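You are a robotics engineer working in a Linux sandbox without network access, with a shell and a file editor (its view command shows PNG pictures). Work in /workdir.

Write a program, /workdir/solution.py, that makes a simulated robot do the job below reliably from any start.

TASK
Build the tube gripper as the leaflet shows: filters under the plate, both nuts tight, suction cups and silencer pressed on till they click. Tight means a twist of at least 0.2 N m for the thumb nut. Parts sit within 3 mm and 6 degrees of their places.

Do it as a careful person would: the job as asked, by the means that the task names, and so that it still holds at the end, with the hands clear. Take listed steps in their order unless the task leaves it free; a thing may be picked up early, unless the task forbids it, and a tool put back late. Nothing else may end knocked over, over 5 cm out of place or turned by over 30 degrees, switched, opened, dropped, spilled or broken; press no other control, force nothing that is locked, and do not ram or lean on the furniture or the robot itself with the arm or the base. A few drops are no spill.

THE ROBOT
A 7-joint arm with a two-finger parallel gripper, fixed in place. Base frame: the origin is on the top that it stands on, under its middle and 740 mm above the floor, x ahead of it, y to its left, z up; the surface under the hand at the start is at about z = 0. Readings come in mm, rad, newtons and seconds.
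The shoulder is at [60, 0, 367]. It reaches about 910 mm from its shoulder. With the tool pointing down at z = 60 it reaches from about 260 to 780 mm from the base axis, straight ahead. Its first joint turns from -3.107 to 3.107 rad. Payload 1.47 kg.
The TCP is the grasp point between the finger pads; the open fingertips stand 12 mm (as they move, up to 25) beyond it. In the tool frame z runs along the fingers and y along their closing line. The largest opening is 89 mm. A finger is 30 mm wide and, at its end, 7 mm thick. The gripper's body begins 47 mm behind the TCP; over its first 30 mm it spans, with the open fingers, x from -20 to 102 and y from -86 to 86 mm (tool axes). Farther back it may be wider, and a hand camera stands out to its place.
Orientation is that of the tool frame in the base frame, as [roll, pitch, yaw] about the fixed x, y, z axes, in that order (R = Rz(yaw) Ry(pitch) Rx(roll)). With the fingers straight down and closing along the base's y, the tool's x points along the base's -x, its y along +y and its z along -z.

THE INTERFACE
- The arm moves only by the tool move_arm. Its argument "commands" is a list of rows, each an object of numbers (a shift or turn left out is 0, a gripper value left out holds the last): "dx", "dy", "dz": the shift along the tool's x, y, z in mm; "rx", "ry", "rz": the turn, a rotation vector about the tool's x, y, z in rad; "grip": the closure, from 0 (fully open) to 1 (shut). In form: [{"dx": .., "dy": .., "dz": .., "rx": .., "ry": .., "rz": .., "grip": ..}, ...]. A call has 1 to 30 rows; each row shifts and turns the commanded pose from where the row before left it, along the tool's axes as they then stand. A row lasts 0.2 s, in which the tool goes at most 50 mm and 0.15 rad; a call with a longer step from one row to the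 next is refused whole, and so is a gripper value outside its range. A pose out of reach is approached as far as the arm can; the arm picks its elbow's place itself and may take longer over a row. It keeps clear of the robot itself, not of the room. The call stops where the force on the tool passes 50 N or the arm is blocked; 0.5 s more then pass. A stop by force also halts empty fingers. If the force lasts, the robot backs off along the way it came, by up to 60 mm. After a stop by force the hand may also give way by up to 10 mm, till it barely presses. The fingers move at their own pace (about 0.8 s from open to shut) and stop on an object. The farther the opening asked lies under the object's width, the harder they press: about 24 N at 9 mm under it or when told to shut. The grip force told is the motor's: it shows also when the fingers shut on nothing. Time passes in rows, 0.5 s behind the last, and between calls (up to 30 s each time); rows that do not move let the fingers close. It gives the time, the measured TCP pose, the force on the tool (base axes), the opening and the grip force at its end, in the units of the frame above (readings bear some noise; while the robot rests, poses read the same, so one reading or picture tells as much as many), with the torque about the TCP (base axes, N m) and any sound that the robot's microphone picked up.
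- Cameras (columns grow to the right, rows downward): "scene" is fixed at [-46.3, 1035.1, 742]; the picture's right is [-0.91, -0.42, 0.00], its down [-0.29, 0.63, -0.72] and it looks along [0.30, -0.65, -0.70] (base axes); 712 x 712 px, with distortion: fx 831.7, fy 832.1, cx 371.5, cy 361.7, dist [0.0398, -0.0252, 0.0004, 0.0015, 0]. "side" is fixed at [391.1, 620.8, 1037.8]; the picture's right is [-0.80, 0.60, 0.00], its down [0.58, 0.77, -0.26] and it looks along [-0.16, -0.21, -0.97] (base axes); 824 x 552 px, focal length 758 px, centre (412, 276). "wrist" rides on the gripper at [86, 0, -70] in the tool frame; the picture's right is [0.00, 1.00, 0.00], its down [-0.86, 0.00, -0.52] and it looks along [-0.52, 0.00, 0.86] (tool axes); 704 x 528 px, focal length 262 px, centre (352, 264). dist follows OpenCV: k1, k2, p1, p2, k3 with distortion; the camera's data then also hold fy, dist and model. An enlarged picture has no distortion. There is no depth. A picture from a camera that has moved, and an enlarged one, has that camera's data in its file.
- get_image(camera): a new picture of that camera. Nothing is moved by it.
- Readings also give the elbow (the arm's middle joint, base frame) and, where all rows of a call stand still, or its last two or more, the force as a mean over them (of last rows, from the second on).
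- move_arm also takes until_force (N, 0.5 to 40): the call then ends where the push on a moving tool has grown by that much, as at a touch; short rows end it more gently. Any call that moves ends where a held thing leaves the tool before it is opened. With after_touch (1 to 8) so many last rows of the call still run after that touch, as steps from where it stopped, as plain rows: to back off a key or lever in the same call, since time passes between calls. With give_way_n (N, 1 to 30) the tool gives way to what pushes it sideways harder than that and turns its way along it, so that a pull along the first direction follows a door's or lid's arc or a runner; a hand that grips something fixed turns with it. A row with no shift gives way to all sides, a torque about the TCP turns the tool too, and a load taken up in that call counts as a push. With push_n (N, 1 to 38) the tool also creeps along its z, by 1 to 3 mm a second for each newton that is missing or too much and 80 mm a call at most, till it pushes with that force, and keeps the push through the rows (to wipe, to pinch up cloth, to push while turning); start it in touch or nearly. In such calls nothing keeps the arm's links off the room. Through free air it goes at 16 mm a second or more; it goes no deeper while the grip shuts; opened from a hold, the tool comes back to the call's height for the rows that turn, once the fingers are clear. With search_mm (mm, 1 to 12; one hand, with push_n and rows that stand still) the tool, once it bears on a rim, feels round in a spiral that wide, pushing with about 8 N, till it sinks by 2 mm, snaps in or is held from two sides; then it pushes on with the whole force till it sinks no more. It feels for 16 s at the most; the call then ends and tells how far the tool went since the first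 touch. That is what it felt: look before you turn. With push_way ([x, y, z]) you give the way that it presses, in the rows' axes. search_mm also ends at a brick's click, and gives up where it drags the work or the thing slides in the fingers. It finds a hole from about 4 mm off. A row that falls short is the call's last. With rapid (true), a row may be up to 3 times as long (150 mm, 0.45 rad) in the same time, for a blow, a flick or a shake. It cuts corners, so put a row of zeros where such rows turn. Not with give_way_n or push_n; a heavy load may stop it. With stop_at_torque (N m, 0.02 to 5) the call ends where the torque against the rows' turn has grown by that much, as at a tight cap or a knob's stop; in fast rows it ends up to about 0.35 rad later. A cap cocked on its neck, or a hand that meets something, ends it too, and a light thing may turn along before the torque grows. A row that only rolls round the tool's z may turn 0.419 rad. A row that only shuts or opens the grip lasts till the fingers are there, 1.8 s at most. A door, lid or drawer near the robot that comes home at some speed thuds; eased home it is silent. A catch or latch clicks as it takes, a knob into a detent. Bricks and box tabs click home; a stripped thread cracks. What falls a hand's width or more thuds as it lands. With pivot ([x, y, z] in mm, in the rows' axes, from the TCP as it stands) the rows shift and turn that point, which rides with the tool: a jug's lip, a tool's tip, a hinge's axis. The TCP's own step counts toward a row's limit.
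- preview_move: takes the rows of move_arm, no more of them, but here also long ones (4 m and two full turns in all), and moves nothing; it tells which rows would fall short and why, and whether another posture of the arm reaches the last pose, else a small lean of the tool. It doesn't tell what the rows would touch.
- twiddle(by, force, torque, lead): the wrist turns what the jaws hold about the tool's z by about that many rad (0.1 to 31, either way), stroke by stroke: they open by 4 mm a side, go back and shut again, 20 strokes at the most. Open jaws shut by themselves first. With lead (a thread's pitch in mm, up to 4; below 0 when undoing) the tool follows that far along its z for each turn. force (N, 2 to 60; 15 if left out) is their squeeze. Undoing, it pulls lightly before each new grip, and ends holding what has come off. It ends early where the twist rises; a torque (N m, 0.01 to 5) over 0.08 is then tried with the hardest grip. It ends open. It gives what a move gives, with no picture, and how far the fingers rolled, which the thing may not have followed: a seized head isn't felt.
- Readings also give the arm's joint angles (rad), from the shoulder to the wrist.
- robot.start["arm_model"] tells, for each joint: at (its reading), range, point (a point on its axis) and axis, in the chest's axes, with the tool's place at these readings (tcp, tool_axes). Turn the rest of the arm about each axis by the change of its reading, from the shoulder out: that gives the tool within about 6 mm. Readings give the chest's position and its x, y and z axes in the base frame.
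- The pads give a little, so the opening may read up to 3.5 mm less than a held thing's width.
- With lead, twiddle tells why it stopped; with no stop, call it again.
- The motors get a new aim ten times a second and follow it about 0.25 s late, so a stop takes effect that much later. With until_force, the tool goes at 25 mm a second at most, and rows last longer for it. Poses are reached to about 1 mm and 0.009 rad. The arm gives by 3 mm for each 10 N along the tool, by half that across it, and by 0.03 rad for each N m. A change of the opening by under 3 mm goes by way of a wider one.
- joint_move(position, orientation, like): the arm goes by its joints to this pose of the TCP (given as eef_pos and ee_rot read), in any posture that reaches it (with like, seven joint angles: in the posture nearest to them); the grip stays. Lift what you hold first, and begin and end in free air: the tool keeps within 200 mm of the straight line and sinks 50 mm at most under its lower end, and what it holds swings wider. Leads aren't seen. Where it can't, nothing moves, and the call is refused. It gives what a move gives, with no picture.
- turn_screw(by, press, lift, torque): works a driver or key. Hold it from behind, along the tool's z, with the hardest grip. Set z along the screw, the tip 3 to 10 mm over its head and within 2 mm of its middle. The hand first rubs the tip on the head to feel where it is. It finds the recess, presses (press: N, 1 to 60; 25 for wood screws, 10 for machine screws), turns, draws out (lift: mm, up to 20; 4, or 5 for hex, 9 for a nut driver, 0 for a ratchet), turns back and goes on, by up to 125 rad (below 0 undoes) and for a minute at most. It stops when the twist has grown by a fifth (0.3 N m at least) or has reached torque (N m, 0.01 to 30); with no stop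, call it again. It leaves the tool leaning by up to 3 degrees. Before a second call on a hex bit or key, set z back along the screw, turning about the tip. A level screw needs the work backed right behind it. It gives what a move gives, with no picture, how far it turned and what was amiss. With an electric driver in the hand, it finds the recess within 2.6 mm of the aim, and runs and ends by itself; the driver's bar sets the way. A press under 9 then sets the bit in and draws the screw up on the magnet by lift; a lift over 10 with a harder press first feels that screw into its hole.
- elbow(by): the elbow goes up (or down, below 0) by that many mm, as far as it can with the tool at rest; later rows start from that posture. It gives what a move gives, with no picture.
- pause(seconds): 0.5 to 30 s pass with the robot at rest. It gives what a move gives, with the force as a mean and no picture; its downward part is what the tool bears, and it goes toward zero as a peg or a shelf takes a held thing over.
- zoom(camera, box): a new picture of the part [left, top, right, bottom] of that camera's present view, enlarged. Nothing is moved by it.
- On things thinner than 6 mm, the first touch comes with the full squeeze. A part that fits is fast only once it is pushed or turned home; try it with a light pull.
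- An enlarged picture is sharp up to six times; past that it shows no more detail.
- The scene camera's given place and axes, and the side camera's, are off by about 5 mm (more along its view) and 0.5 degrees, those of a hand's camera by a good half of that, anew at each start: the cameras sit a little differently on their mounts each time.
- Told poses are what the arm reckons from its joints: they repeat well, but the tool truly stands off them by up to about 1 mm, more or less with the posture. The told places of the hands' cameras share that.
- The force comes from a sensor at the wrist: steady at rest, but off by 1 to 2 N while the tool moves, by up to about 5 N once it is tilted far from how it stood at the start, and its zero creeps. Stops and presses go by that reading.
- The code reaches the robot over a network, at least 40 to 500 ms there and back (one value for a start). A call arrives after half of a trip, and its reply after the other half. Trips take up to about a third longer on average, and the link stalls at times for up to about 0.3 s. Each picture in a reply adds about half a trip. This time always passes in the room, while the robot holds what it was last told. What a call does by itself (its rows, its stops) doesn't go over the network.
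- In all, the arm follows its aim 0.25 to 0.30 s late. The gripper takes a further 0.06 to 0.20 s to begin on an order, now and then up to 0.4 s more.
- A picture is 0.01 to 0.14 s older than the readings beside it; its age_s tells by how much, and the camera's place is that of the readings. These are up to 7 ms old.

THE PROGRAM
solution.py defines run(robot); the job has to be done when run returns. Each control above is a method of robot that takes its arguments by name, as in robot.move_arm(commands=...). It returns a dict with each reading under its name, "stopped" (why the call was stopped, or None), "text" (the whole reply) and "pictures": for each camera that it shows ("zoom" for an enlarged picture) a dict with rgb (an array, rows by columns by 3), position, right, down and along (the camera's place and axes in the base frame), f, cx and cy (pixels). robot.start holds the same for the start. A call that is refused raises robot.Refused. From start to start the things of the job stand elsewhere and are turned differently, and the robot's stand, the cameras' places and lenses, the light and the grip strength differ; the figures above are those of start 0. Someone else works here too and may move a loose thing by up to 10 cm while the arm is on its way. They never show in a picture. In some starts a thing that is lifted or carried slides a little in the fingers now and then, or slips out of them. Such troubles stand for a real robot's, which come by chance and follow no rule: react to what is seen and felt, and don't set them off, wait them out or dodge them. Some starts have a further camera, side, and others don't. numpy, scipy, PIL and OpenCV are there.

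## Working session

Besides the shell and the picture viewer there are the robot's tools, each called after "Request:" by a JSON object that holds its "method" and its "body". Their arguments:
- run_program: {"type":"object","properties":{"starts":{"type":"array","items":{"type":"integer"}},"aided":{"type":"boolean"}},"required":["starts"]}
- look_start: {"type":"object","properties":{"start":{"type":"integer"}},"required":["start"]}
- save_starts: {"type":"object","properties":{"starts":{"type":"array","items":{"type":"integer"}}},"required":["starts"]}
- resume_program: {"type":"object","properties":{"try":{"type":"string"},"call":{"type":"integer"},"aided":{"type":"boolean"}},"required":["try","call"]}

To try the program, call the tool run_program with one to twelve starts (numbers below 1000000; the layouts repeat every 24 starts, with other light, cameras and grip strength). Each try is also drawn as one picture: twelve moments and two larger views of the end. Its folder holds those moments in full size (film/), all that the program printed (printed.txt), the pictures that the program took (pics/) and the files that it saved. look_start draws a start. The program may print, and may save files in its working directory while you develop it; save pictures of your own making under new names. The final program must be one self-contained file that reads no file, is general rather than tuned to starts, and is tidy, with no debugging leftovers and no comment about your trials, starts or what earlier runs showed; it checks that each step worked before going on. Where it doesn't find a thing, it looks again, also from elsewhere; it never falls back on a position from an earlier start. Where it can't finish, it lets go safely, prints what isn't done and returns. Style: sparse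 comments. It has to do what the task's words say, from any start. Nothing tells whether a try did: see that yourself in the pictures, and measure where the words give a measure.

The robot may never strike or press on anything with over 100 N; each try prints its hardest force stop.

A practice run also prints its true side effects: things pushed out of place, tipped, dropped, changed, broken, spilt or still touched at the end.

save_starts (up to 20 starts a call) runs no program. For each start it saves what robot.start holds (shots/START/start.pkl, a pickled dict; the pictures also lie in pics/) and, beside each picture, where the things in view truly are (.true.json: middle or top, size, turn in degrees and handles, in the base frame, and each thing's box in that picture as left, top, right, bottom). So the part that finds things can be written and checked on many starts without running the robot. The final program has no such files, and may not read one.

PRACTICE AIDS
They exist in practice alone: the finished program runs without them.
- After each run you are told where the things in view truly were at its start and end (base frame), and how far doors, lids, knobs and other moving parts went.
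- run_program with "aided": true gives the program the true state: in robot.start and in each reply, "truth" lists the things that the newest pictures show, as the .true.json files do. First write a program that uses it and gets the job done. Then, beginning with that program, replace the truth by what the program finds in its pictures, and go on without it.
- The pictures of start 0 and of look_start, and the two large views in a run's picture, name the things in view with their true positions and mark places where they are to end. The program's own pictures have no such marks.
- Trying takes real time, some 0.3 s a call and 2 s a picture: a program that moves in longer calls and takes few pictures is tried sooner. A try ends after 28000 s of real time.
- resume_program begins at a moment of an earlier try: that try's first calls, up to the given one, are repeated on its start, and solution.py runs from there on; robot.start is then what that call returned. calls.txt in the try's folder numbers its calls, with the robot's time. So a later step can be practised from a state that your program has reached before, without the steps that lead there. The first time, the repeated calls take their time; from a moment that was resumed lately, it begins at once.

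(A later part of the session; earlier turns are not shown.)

View /workdir/tmp/m.png

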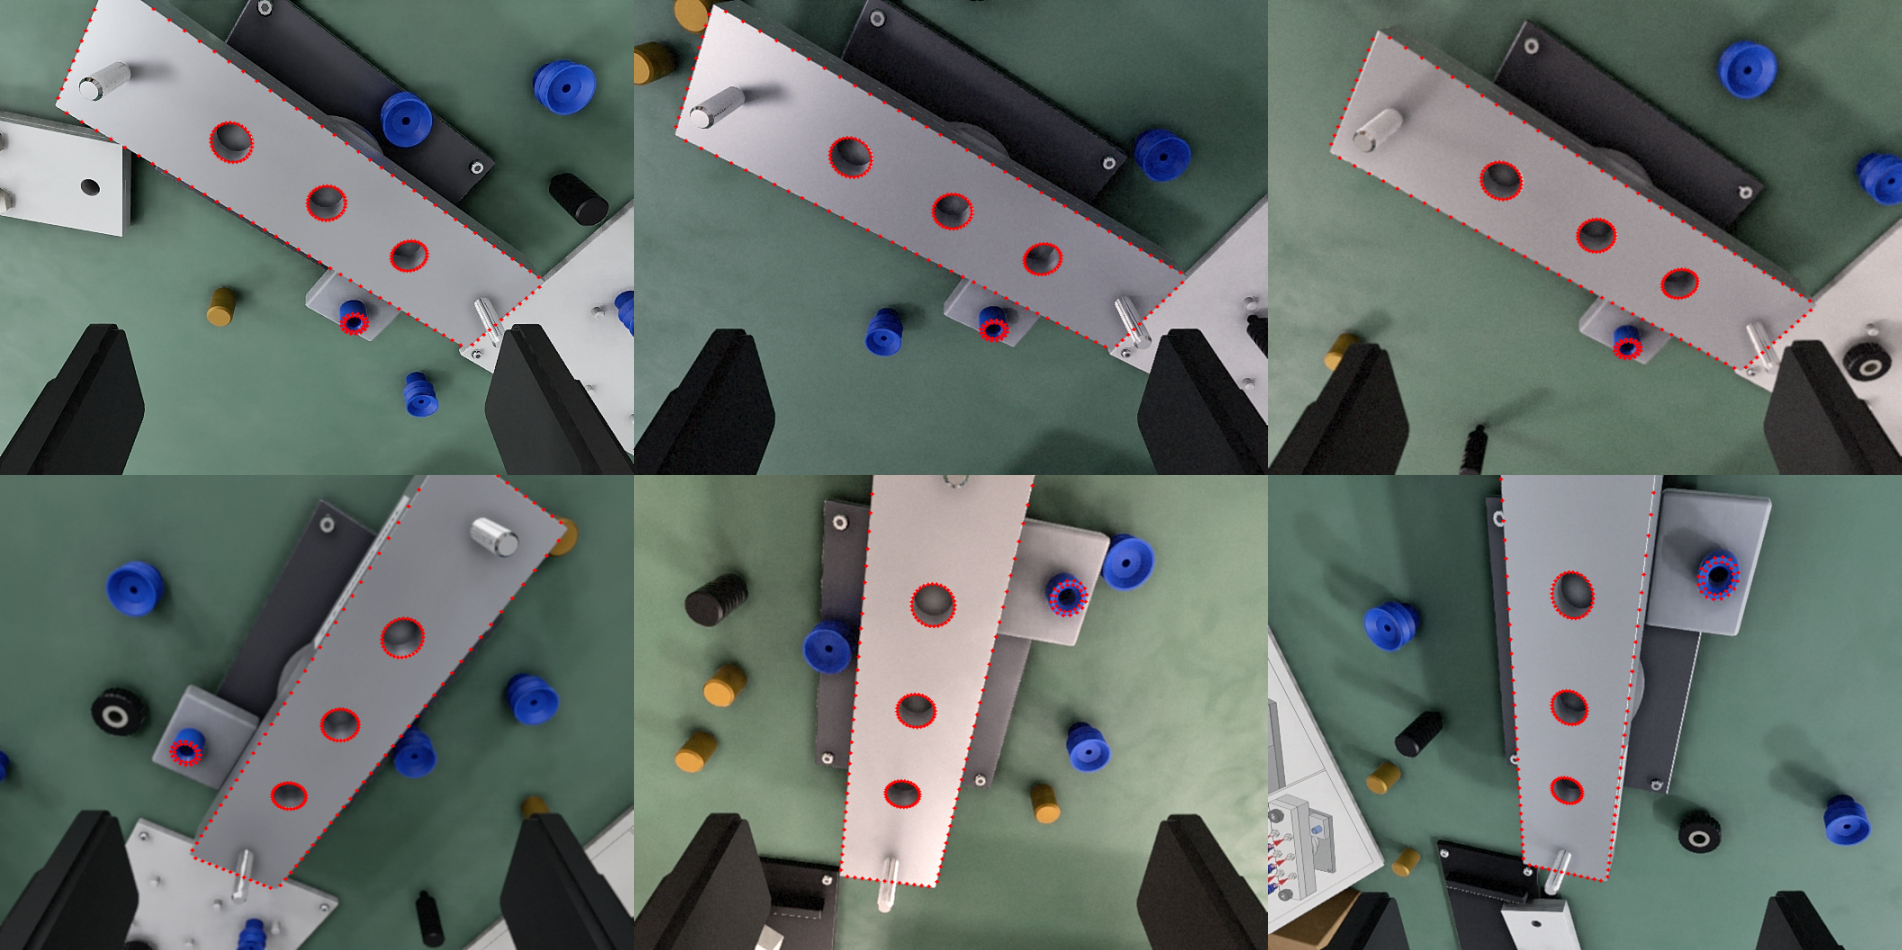

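```bash
cd /workdir && ls -la src dev && cat src/10_basics.py src/20_robot.py
```

```text
dev:
total 76
drwxr-xr-x 2 agent agent 4096 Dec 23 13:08 .
drwxr-xr-x 9 agent agent 4096 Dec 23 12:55 ..
-rw-r--r-- 1 agent agent 3533 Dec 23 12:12 ba_body.py
-rw-r--r-- 1 agent agent 5010 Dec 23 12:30 base.py
-rw-r--r-- 1 agent agent 1301 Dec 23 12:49 fake.py
-rw-r--r-- 1 agent agent 3455 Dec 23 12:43 find_test.py
-rw-r--r-- 1 agent agent 6018 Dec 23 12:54 gather_tail.py
-rw-r--r-- 1 agent agent 1029 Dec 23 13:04 jm_tail.py
-rw-r--r-- 1 agent agent  818 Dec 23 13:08 lib.py
-rw-r--r-- 1 agent agent  691 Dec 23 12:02 mont.py
-rw-r--r-- 1 agent agent 1822 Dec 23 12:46 ortho2.py
-rw-r--r-- 1 agent agent 1407 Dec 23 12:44 ortho_all.py
-rw-r--r-- 1 agent agent 1404 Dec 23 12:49 stations.py
-rw-r--r-- 1 agent agent  828 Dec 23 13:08 t_cal.py
-rw-r--r-- 1 agent agent 1494 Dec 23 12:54 t_station.py
-rw-r--r-- 1 agent agent  608 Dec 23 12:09 tools.py
-rw-r--r-- 1 agent agent 2736 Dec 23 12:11 vis.py

src:
total 48
drwxr-xr-x 2 agent agent 4096 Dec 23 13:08 .
drwxr-xr-x 9 agent agent 4096 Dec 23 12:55 ..
-rw-r--r-- 1 agent agent 5748 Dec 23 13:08 10_basics.py
-rw-r--r-- 1 agent agent 7779 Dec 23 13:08 20_robot.py
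-rw-r--r-- 1 agent agent 5414 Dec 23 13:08 30_bench.py
-rw-r--r-- 1 agent agent 5922 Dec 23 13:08 40_vision.py
-rw-r--r-- 1 agent agent 8073 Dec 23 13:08 50_fit.py
"""Builds the tube gripper: filters, cup plate, thumb nuts, suction cups, silencer. Lengths in mm."""
from dataclasses import dataclass
from functools import cached_property, lru_cache

import cv2
import numpy as np
from scipy.optimize import least_squares
from scipy.spatial.transform import Rotation

X, Y, Z = np.eye(3)


class Trouble(Exception):
    """A step did not work out."""


# ---------------------------------------------------------------- poses and solids

def pose(place=(0, 0, 0), axes=np.eye(3)):
    T = np.eye(4)
    T[:3, :3], T[:3, 3] = axes, place
    return T


def turn(vector):
    return Rotation.from_rotvec(vector).as_matrix()


def turn_of(axes):
    return Rotation.from_matrix(axes).as_rotvec()


def put(T, points):
    """Points moved by a pose, or by each of a stack of poses."""
    points = np.asarray(points, float)
    shift = T[..., None, :3, 3] if points.ndim > 1 else T[..., :3, 3]
    return points @ np.swapaxes(T[..., :3, :3], -1, -2) + shift


def shifted(T, by):
    return pose(T[:3, 3] + by, T[:3, :3])


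def nudged(T, steps):
    """Pose T shifted and turned about its origin by each step [x, y, z, rx, ry, rz]."""
    out = np.zeros(steps.shape[:-1] + (4, 4))
    out[..., :3, :3] = turn(steps[..., 3:]) @ T[:3, :3]
    out[..., :3, 3] = T[:3, 3] + steps[..., :3]
    out[..., 3, 3] = 1
    return out


def unit(v):
    return v / (np.linalg.norm(v, axis=-1, keepdims=True) + 1e-12)


def dot(a, b):
    return (a * b).sum(-1)


def angle_between(a, b):
    return np.arccos(np.clip(dot(unit(a), unit(b)), -1, 1))


def swing(a, b):
    """The least turn that takes direction a to direction b."""
    across = np.cross(a, b)
    if np.linalg.norm(across) < 1e-9:
        across = np.cross(a, X if abs(a[0]) < 0.9 else Y)
    return turn(unit(across) * angle_between(a, b))


def grid(*axes):
    return np.stack(np.meshgrid(*axes, indexing='ij'), -1).reshape(-1, len(axes)).astype(float)


def span(a, b, step):
    return np.linspace(a, b, int(np.ceil(abs(b - a) / step)) + 1)


def ring(radius, z, count, x=0, y=0):
    a = np.arange(count) * 2 * np.pi / count
    return np.column_stack([x + radius * np.cos(a), y + radius * np.sin(a), np.full(count, z)])


def patch(x0, x1, y0, y1, z, step=6):
    return grid(span(x0, x1, step), span(y0, y1, step), [z])


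def circle(radius, z, count, x=0, y=0, facing=1):
    """An edge on a level face, as its points, their normals within the face, and the way the face looks."""
    return ring(radius, z, count, x, y), ring(1, 0, count), facing * Z


def line(a, b, count):
    return np.linspace(a, b, count), np.tile(unit(np.cross(Z, np.subtract(b, a))), (count, 1)), Z


@dataclass
class Solid:
    """A box, or with round set a cylinder along its z."""
    frame: np.ndarray
    half: np.ndarray
    round: bool = False
    colour: str = ''

    def moved(self, T):
        return Solid(T @ self.frame, self.half, self.round, self.colour)

    def local(self, points):
        return (points - self.frame[:3, 3]) @ self.frame[:3, :3]

    def distance(self, points):
        q = np.abs(self.local(points))
        if self.round:
            sides = [np.hypot(q[..., 0], q[..., 1]) - self.half[0], q[..., 2] - self.half[2]]
        else:
            sides = [q[..., k] - self.half[k] for k in range(3)]
        return np.sqrt(sum(np.maximum(s, 0) ** 2 for s in sides)) + np.minimum(np.maximum.reduce(sides), 0)

    def crossed(self, eye, points):
        """Whether the lines from the eye to the points pass through the bounding box."""
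        a = self.local(eye)
        way = self.local(points) - a + 1e-9
        near, far = (-np.sign(way) * self.half - a) / way, (np.sign(way) * self.half - a) / way
        return np.maximum(near.max(-1), 0) < np.minimum(far.min(-1), 1)

    def skin(self, step):
        points = grid(*[span(-h, h, step) for h in self.half])
        return put(self.frame, points[(np.abs(points) > self.half - 1e-6).any(1)])


def box(x0, x1, y0, y1, z0, z1, colour=''):
    low, high = np.array([x0, y0, z0], float), np.array([x1, y1, z1], float)
    return Solid(pose((low + high) / 2), np.abs(high - low) / 2, False, colour)


def rod(x, y, radius, z0, z1, colour=''):
    return Solid(pose([x, y, (z0 + z1) / 2]), np.array([radius, radius, (z1 - z0) / 2]), True, colour)


def moved(solids, T):
    return [s.moved(T) for s in solids]


def hidden(solids, eye, points):
    out = np.zeros(points.shape[:-1], bool)
    for solid in solids:
        out |= solid.crossed(eye, points)
    return out


def gaps(solids, points, most=30.0):
    """Each point's distance from the nearest solid, up to most."""
    flat = points.reshape(-1, 3)
    out = np.full(len(flat), most)
    columns = np.ascontiguousarray(flat.T)
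    low, high = columns.min(1), columns.max(1)
    for solid in solids:
        middle, size = solid.frame[:3, 3], np.abs(solid.frame[:3, :3]) @ solid.half + most
        if (middle + size < low).any() or (middle - size > high).any():
            continue
        near = np.flatnonzero(np.all([np.abs(c - m) < s for c, m, s in zip(columns, middle, size)], 0))
        out[near] = np.minimum(out[near], solid.distance(flat[near]))
    return out.reshape(points.shape[:-1])


def cheapest(prior, penalty, batch=40):
    """The index and cost of the least prior + penalty; penalties are worked out only where needed."""
    order = np.argsort(prior)[:np.isfinite(prior).sum()]
    best, least = None, np.inf
    for chunk in np.split(order, range(batch, len(order), batch)):
        if not len(chunk) or prior[chunk[0]] >= least:
            break
        cost = prior[chunk] + penalty(chunk)
        if cost.min() < least:
            best, least = chunk[cost.argmin()], cost.min()
    return best, least


# ---------------------------------------------------------------- the robot

SHOULDER = np.array([60.0, 0, 367])
UPPER_ARM, UPPER_ARM_BEND, FOREARM, FOREARM_BEND = 297.7, 0.1773, 351.2, 0.2225
CAMERA = pose([86, 0, -70], np.array([[0, 1, 0], [-0.8575, 0, -0.5145], [-0.5145, 0, 0.8575]]).T)
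WIDEST = 88.8
MAST = np.array([-103.0, 184])
STAND = [box(-140, 133, -127, 218, 62, 101, 'dark'), rod(0, 0, 118, 0, 62, 'dark'), rod(60, 0, 68, 100, 440),
         box(-55, 0, -40, 40, 100, 165), rod(*MAST, 45, 100, 1200, 'dark')]
DOWN = np.diag([1.0, -1, -1])


def tip_depth(opening):
    """How far the fingertips stand beyond the TCP."""
    return np.sqrt(57 ** 2 - ((opening - 17) / 2) ** 2) - 32.4


def finger_solids(opening):
    h, t = opening / 2, tip_depth(opening)
    return [box(x0, x1, side * y0, side * y1, z0, z1, 'dark') for side in (-1, 1) for x0, x1, y0, y1, z0, z1 in (
        (-16, 16, h, h + 7.5, t - 40, t), (-8.5, 8.5, h + 7.5, h + 14.5, t - 40, t - 6.5))]


def body_solids(opening):
    h, t = opening / 2, tip_depth(opening)
    links = [box(x0, x1, side * y0, side * y1, z0, z1, 'dark') for side in (-1, 1) for x0, x1, y0, y1, z0, z1 in (
        (-14.5, 14.5, h + 2, h + 17.5, t - 53, t - 40), (-9, 9, h + 2, h + 50, t - 85, t - 53))]
    return links + [box(-21, 29, -52, 52, -80, -48), box(-37, 37, -52, 52, -155, -80),
                    box(-56, -33, -25, 25, -120, -82), box(-48, 48, -48, 48, -290, -155)]


@lru_cache(None)
def hand_skin(opening):
    """Points on the hand, and the extra room that each one wants."""
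    camera = [box(74, 109, -13, 13, -100, -66), box(36, 74, -6, 6, -130, -95)]
    fine = np.vstack([s.skin(5) for s in finger_solids(opening)])
    fine = fine[(fine[:, 2] > tip_depth(opening) - 12) | (np.arange(len(fine)) % 3 == 0)]
    coarse = np.vstack([s.skin(14 if s.frame[2, 3] > -90 else 30) for s in body_solids(opening) + camera])
    return np.vstack([fine, coarse]), np.r_[np.zeros(len(fine)), np.clip(-coarse[:, 2] / 12, 2, 10)]


def hand_gaps(solids, tools, opening):
    """The least free room round the hand at each of the tool's poses."""
    points, extra = hand_skin(round(opening))
    return (gaps(solids, put(tools, points)) - extra).min(-1)


def bearing(place):
    return np.arctan2(place[..., 1], place[..., 0] - SHOULDER[0])


def turned(a, b, about):
    return np.arctan2(dot(np.cross(a, b), about), dot(a, b))


def posture(tools):
    """The joint angles that reach each pose with the elbow up, and their cost (infinite out of reach)."""
    along = tools[..., :3, 2]
    flange = tools[..., :3, 3] - 247 * along - SHOULDER
    offset = unit(np.cross(along, np.cross(Z, flange)))
    for _ in range(8):
        wrist = flange - 76 * offset
        stretch = np.linalg.norm(wrist, axis=-1, keepdims=True)
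        side = unit(np.cross(Z, wrist))
        rise = np.arccos(np.clip((UPPER_ARM ** 2 + stretch ** 2 - FOREARM ** 2) / (2 * UPPER_ARM * stretch), -1, 1))
        elbow = UPPER_ARM * (np.cos(rise) * unit(wrist) + np.sin(rise) * np.cross(unit(wrist), side))
        forearm = unit(wrist - elbow)
        forearm = np.cos(FOREARM_BEND) * forearm + np.sin(FOREARM_BEND) * np.cross(side, forearm)
        hinge = unit(np.cross(forearm, along))
        hinge *= np.where(dot(hinge, side) < 0, -1, 1)[..., None]
        offset = unit(offset + np.cross(along, hinge))
    lift = turned(Z, elbow, side) - UPPER_ARM_BEND
    joints = np.stack([np.arctan2(wrist[..., 1], wrist[..., 0]), lift, 0 * lift,
                       (turned(Z, forearm, side) - lift) % (2 * np.pi), turned(side, hinge, forearm),
                       turned(forearm, along, hinge), turned(offset, tools[..., :3, 0], along)], -1)
    fold, twist, bend, roll = np.abs(np.moveaxis(joints, -1, 0)[3:])
    stretch = stretch[..., 0]
    cost = (np.maximum(roll - 2, 0) + 2 * np.maximum(twist - 0.6, 0) + 2 * np.maximum(0.25 - bend, 0)
            + np.maximum(stretch - 620, 0) / 15 + 5 * np.maximum(fold - 2.85, 0))
    able = (roll < 2.85) & (twist < 1.3) & (stretch < 644) & (fold < 3.05) & (np.hypot(wrist[..., 0], wrist[..., 1]) > 110)
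    return joints, np.where(able, cost, np.inf)


def arm_places(joints):
    """The tool's pose and points along the middle of the links, for each row of joint angles."""
    axes = [turn(np.outer(angles, axis)) for angles, axis in zip(joints.T, (Z, Y, Z, Y, Z, Y, Z))]
    upper = axes[0] @ axes[1] @ axes[2]
    elbow = SHOULDER + upper @ [52.5, 0, 293]
    wrist = elbow + upper @ axes[3] @ [-77.5, 0, 342.5]
    hand = upper @ axes[3] @ axes[4] @ axes[5]
    tools = np.tile(np.eye(4), (len(joints), 1, 1))
    tools[:, :3, :3], tools[:, :3, 3] = hand @ axes[6] @ turn(np.pi * Z), wrist + hand @ [-76, 0, 247]
    links = [(SHOULDER + elbow) / 2] + [elbow + k * (wrist - elbow) for k in np.linspace(0, 1, 6)]
    return tools, np.stack(links, 1)


def facing_down(places, spins, leans):
    """Tool poses whose x is spun from the outward direction, and that lean outward."""
    out = turn(np.outer(bearing(places) + 0 * spins, Z))
    tools = np.tile(np.eye(4), (len(spins), 1, 1))
    tools[:, :3, :3], tools[:, :3, 3] = out @ turn(np.outer(-leans, Y)) @ turn(np.outer(spins, Z)) @ DOWN, places
    return tools


class Arm:
    def __init__(self, robot):
        self.robot = robot
        self.note(robot.start)

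    def note(self, reply):
        self.tool = pose(reply['eef_pos'], Rotation.from_euler('xyz', reply['ee_rot']).as_matrix())
        self.opening, self.joints = reply['gripper_width'], np.array(reply['joint angles'])
        self.reply = reply
        return reply

    def rows(self, way, step):
        rows, last = [], self.tool
        for tool in way:
            shift, spin = tool[:3, 3] - last[:3, 3], turn_of(last[:3, :3].T @ tool[:3, :3])
            count = int(np.ceil(max(np.linalg.norm(shift) / step, np.linalg.norm(spin) / 0.145, 1)))
            for k in range(count):
                axes = last[:3, :3] @ turn(spin * k / count)
                rows.append(dict(zip(('dx', 'dy', 'dz', 'rx', 'ry', 'rz'), (np.r_[shift @ axes, spin] / count).tolist())))
            last = tool
        return rows

    def move(self, rows, **options):
        return self.note(self.robot.move_arm(commands=rows, **options))

    def follow(self, way, step=48, opening=None):
        """Goes through the poses and comes to rest."""
        rows = self.rows(way, step) + [{}]
        if opening is not None:
            rows[0]['grip'] = 1 - opening / WIDEST
        for k in range(0, len(rows), 30):
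            if self.move(rows[k:k + 30])['stopped']:
                raise Trouble('the arm was stopped: ' + self.reply['stopped'])

    def settle(self, tool):
        for _ in range(3):
            off = np.linalg.norm(tool[:3, 3] - self.tool[:3, 3])
            if off < 0.5 and np.linalg.norm(turn_of(tool[:3, :3].T @ self.tool[:3, :3])) < 0.005:
                return
            self.follow([tool], 20)
        if np.linalg.norm(tool[:3, 3] - self.tool[:3, 3]) > 3:
            raise Trouble('a pose is out of reach')

    def feel(self, tool, force, step=5):
        """Goes toward the pose till it touches; whether it did."""
        distance = np.linalg.norm(tool[:3, 3] - self.tool[:3, 3])
        return bool(self.move(self.rows([tool], max(step, distance / 28))[:30], until_force=force)['stopped'])

    def open(self, opening):
        self.move([{'grip': 1 - min(opening, WIDEST) / WIDEST}])

    def swing_to(self, tool):
        self.note(self.robot.joint_move(position=tool[:3, 3].tolist(), like=posture(tool)[0].tolist(),
                                        orientation=Rotation.from_matrix(tool[:3, :3]).as_euler('xyz').tolist()))
        if self.reply['stopped']:
            raise Trouble('the arm was stopped: ' + self.reply['stopped'])
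```

```bash
cd /workdir && cat src/30_bench.py src/40_vision.py
```

```text
# ---------------------------------------------------------------- the kit

BODY_TOP = 54
BOARD = box(-361, -161, -97, 63, 0, 6, 'white')
REST = box(169, 387, -121, -33, 0, 6, 'dark')
FIXTURES = [
    box(-117, 117, -28, 28, 32, BODY_TOP, 'white'), rod(0, 0, 31, 8, 32), box(-75, 75, -55, 55, 0, 8, 'dark'),
    rod(-100, 0, 4, BODY_TOP, 84), rod(100, 0, 4, BODY_TOP, 84),
    box(-85, -35, 28, 70, 20, 32), rod(-60, 56, 7.5, 32, 44, 'blue'),
    BOARD, *[rod(x, y, 3, 6, 12) for x in (-317, -261, -206) for y in (33, -17, -68)], rod(-261, -68, 7, 6, 19),
    REST, box(198, 208, -115, -39, 6, 18, 'dark'), box(348, 358, -115, -39, 6, 18, 'dark')]
ROOM = [box(-2000, 2000, -2000, 2000, -100, 0), box(-900, -670, -900, 900, 0, 900), box(-900, 900, -700, -440, 0, 900)]
LEAFLET = [box(-210, 210, -90, 0, 0, 297, 'white').moved(pose([0, 97, 0], turn(0.44 * X)))]
PARCEL = [box(-160, 160, -85, 85, 0, 70, 'bronze')]


class Round:
    """A part that is round about its z, with its middle at the origin."""

    def __init__(self, name, colour, circles, stack, hold, spots=(), faces=()):
        self.name, self.colour, self.hold = name, colour, hold
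        self.circles = np.array(circles, float)
        self.solids = [rod(0, 0, r, z0, z1, colour) for r, z0, z1 in stack]
        self.height, self.radius = 2 * stack[-1][2], max(r for r, _, _ in stack)
        self.size = np.hypot(self.radius, self.height / 2)
        wide = self.circles[self.circles[:, 1] > self.radius - 0.3, 0]
        self.flanks = wide if len(wide) > 2 else span(wide[0] + 1.5, wide[1] - 1.5, 3.5)
        core = [ring(0.8 * r, z, 6) for z, r in circles]
        self.spots = [(np.vstack(core), np.zeros(3), 1)] + [(ring(r, z, 12), np.sign(z) * Z, sign) for z, r, sign in spots]
        self.lines = [circle(r, z, 24, facing=np.sign(z)) for z, r in faces]
        self.skin = np.vstack([ring(r, z, 12) for r, z0, z1 in stack for z in (z0, z1)])

    def outline(self, T, eye):
        """Points on the outline as the eye sees it, their outward normals, and which of them count."""
        middle, axis = T[:, None, :3, 3], T[:, None, :3, 2]
        sight = unit(middle - eye)
        across = unit(np.cross(axis, sight))
        plane = ring(1, 0, 36)
        normals = plane[:, :1] * across + plane[:, 1:2] * np.cross(sight, across)
        rise = dot(normals, axis)[..., None]
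        furthest = (rise * self.circles[:, 0] + np.sqrt(np.maximum(1 - rise ** 2, 0)) * self.circles[:, 1]).argmax(-1)
        z, r = self.circles[furthest, :1], self.circles[furthest, 1:]
        points = [middle + z * axis + r * unit(normals - rise * axis)]
        points += [middle + self.flanks[:, None] * axis + side * self.radius * across for side in (-1, 1)]
        normals = [normals] + [np.broadcast_to(side * across, points[1].shape) for side in (-1, 1)]
        points = np.concatenate(points, 1)
        return points, np.concatenate(normals, 1), np.ones(points.shape[:2], bool)


class Plate:
    """The cup plate, with the middle of its slab at the origin."""
    name, colour, height, radius, size, hold = 'cup plate', 'white', 14, 28, 120, (2, 4)
    half = np.array([117, 28, 7.0])
    nipples = grid([-50, 0, 50], [-17, 17], [7])

    def __init__(self):
        self.solids = [Solid(pose(), self.half, colour='white')]
        self.solids += [rod(x, y, r, z, z + h) for x, y, z in self.nipples for r, h in ((8, 5), (3.3, 14))]
        self.spots = [(patch(-110, 110, -22, 22, 7, 15), Z, 1), (np.vstack([ring(2, 7, 4, x) for x in (-100, 100)]), Z, -1)]
        self.lines = [circle(4.6, 7, 20, x) for x in (-100, 100)]
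        self.skin = self.solids[0].skin(14)
        self.edges = []
        for k, along in ((0, 1), (1, 0)):
            for side, level in grid([-1, 1], [-1, 1]):
                for step in span(4 - self.half[along], self.half[along] - 4, 6 if k == 0 else 10):
                    out, way = side * np.eye(3)[k], np.eye(3)[along]
                    self.edges.append((out * self.half + level * Z * self.half + step * way, out, level * Z, way))
        self.edges = np.moveaxis(np.array(self.edges), 1, 0)

    def outline(self, T, eye):
        points = put(T, self.edges[0])
        wall, lid, way = (v @ np.swapaxes(T[:, :3, :3], 1, 2) for v in self.edges[1:])
        normals = unit(np.cross(way, points - eye))
        normals *= np.sign(dot(normals, wall + lid))[..., None]
        return points, normals, (dot(wall, eye - points) > 0) != (dot(lid, eye - points) > 0)


FILTER = Round('filter', 'bronze', [(-11, 6.8), (-9.8, 8), (9.8, 8), (11, 6.8)], [(8, -11, 11)], hold=(11, 13))
NUT = Round('thumb nut', 'dark', [(-2.5, 13.9), (7, 13.9), (7.5, 13.3)], [(8.6, -7.5, -2.5), (14, -2.5, 7.5)], hold=(3, 5, 7),
            spots=[(7.5, 5.4, -1), (7.5, 8, 1), (-7.5, 7.5, -1)], faces=[(7.5, 6.5), (7.5, 4.3)])
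CUP = Round('suction cup', 'blue', [(-12.5, 7.5), (-1, 10.9), (4.5, 10.9), (11.5, 11), (12.5, 11)],
            [(7.5, -12.5, -3), (11, -3, 12.5)], hold=(9, 6, 13))
SILENCER = Round('silencer', 'dark', [(-21, 2.5), (-11, 7), (-10, 8), (20, 8), (21, 7)], [(3.5, -21, -11), (8, -11, 21)], hold=(22, 28))
PLATE = Plate()
BODY_LINES = [
    *[line([-112, y, BODY_TOP], [112, y, BODY_TOP], 36) for y in (-28, 28)],
    *[line([x, -24, BODY_TOP], [x, 24, BODY_TOP], 12) for x in (-117, 117)],
    *[circle(8.7, BODY_TOP, 32, x) for x in (-50, 0, 50)], circle(7.5, 44, 16, -60, 56), circle(5.7, 44, 16, -60, 56)]


# ---------------------------------------------------------------- pictures

def ramp(value, off, on):
    return np.clip((value - off) / (on - off), 0, 1)


def log_colour(rgb):
    return np.log(cv2.GaussianBlur(rgb.astype(np.float32), (0, 0), 0.8) + 4)


def mat_colour(rgb):
    """The green bench mat's colour in a wide picture: the yardstick for all other colours."""
    log = log_colour(rgb).reshape(-1, 3)
    return np.median(log[log[:, 1] - (log[:, 0] + log[:, 2]) / 2 > 0.2], 0)


class Picture:
    def __init__(self, data, mat, hand=(), mount=np.zeros(6)):
        self.rgb, self.mat, self.hand = data['rgb'], mat, list(hand)
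        self.told = pose(data['position'], np.column_stack([data['right'], data['down'], data['along']]))
        self.f = np.array([data['f'], data.get('fy', data['f'])])
        self.middle = np.array([data['cx'], data['cy']]) - 0.5
        self.bulge = data.get('dist', (0, 0))
        self.size = np.array(self.rgb.shape[1::-1])
        self.remount(mount)

    def remount(self, mount):
        camera = self.told @ pose(mount[:3], turn(mount[3:]))
        self.eye, self.axes = camera[:3, 3], camera[:3, :3]

    @cached_property
    def colours(self):
        """For each colour, how surely each pixel has it."""
        log = log_colour(self.rgb) - self.mat
        light, red, blue = log[..., 1], log[..., 0] - log[..., 1] - 0.33, log[..., 2] - log[..., 1] - 0.19
        green = ramp(red + blue, -0.16, -0.32) * ramp(np.maximum(red, blue), 0.1, 0) * ramp(light, -2.1, -1.7)
        plain = (1 - green) * np.maximum(ramp(np.abs(red - blue), 0.5, 0.3), ramp(log.max(-1), -1.2, -1.6))
        return dict(green=green, dark=plain * ramp(light, 0.2, -0.6), grey=plain * ramp(light, -1.1, -0.7),
                    white=plain * ramp(light, -0.3, 0.3),
                    blue=ramp(blue - red, 0.45, 0.85) * ramp(blue, 0.25, 0.55), bronze=ramp(red - blue, 0.4, 0.8))

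    @cached_property
    def smooth(self):
        return cv2.GaussianBlur(np.sqrt(self.rgb.astype(np.float32) + 4) * 16, (0, 0), 1.0)

    def project(self, points):
        seen = (points - self.eye) @ self.axes
        flat = seen[..., :2] / np.maximum(seen[..., 2:], 1)
        if self.bulge[0]:
            r2 = np.minimum((flat ** 2).sum(-1, keepdims=True), 1)
            flat = flat * (1 + self.bulge[0] * r2 + self.bulge[1] * r2 ** 2)
        return flat * self.f + self.middle

    def sample(self, image, pixels):
        flat = pixels.reshape(-1, 2).astype(np.float32)
        padded = np.pad(flat, ((0, -len(flat) % 256), (0, 0))).reshape(-1, 256, 2)
        values = cv2.remap(image.astype(np.float32, copy=False), padded, None, cv2.INTER_LINEAR)
        return values.reshape(-1, *image.shape[2:])[:len(flat)].reshape(pixels.shape[:-1] + image.shape[2:])

    def read(self, image, points):
        return self.sample(image, self.project(points))

    def sees(self, points, solids=()):
        pixels = self.project(points)
        inside = (pixels > 2).all(-1) & (pixels < self.size - 3).all(-1)
        inside[inside] = ~hidden([*self.hand, *solids], self.eye, points[inside])
        return inside


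def fused(pictures, colour, points, solids=()):
    """How far the pictures that see each point agree on its colour, from -1 to 1."""
    total, count = 0, 0.4
    for picture in pictures:
        seen = picture.sees(points, solids)
        total, count = total + seen * (2 * picture.read(picture.colours[colour], points) - 1), count + seen
    return total / count


def top_of(solid, inset=3):
    (x, y, z), (a, b, c) = solid.frame[:3, 3], solid.half
    return patch(x - a + inset, x + a - inset, y - b + inset, y + b - inset, z + c)


def round_about(solid):
    points = top_of(solid, -30) * [1, 1, 0]
    return points[solid.distance(points) > 8]


def best_match(pictures, marks, reach, turns, middle=np.zeros(3), cell=5):
    """The place and turn on the bench at which groups of points (colour, weight, points) show their colours best."""
    size = int(max(np.abs(points[:, :2]).sum(1).max() for _, _, points in marks) / cell) + 1
    line = np.arange(-reach // cell - size, reach // cell + size + 1) * cell
    levels = {(colour, points[0, 2]) for colour, _, points in marks}
    maps = {(colour, z): fused(pictures, colour, grid(line, line, [z]) + middle).reshape(len(line), -1).astype(np.float32)
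            for colour, z in levels}
    found = []
    for angle in turns:
        kernels = {key: np.zeros((2 * size + 1,) * 2, np.float32) for key in maps}
        for colour, weight, points in marks:
            cells = np.round((points @ turn(angle * Z).T)[:, :2] / cell).astype(int) + size
            np.add.at(kernels[colour, points[0, 2]], tuple(cells.T), weight / len(points))
        score = sum(cv2.matchTemplate(maps[key], kernels[key], cv2.TM_CCORR) for key in maps)
        i, j = np.unravel_index(score.argmax(), score.shape)
        found.append((score[i, j], pose(middle + [line[i + size], line[j + size], 0], turn(angle * Z))))
    score, T = max(found, key=lambda f: f[0])
    return T, score / sum(abs(weight) for _, weight, _ in marks)


STATION_MARKS = [
    ('white', 1, top_of(BOARD)), ('green', 1, round_about(BOARD)), ('grey', 1, top_of(FIXTURES[0])),
    ('green', -0.5, top_of(REST) * [1, 1, 0]), ('green', 0.5, round_about(REST)),
    ('green', 0.5, patch(-110, 110, 100, 130, 0)), ('green', 0.5, patch(-110, 110, -130, -100, 0))]
LEAFLET_MARKS = [
    ('green', 1, patch(-230, 230, 101, 125, 0)), ('green', -1, patch(-205, 205, 70, 93, 0)),
    ('grey', 1, patch(-205, 205, 70, 75, 50)), ('grey', -0.2, patch(216, 240, 70, 75, 50)),
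    ('grey', -0.2, patch(-240, -216, 70, 75, 50))]
PARCEL_MARKS = [
    ('bronze', 1, patch(-155, 155, -80, 80, 55)), ('bronze', 1, patch(-155, 155, 60, 82, 0)),
    ('green', 1, patch(-170, 170, 90, 112, 0)), ('bronze', -0.2, patch(168, 190, -80, 80, 55)),
    ('bronze', -0.2, patch(-190, -168, -80, 80, 55))]
```

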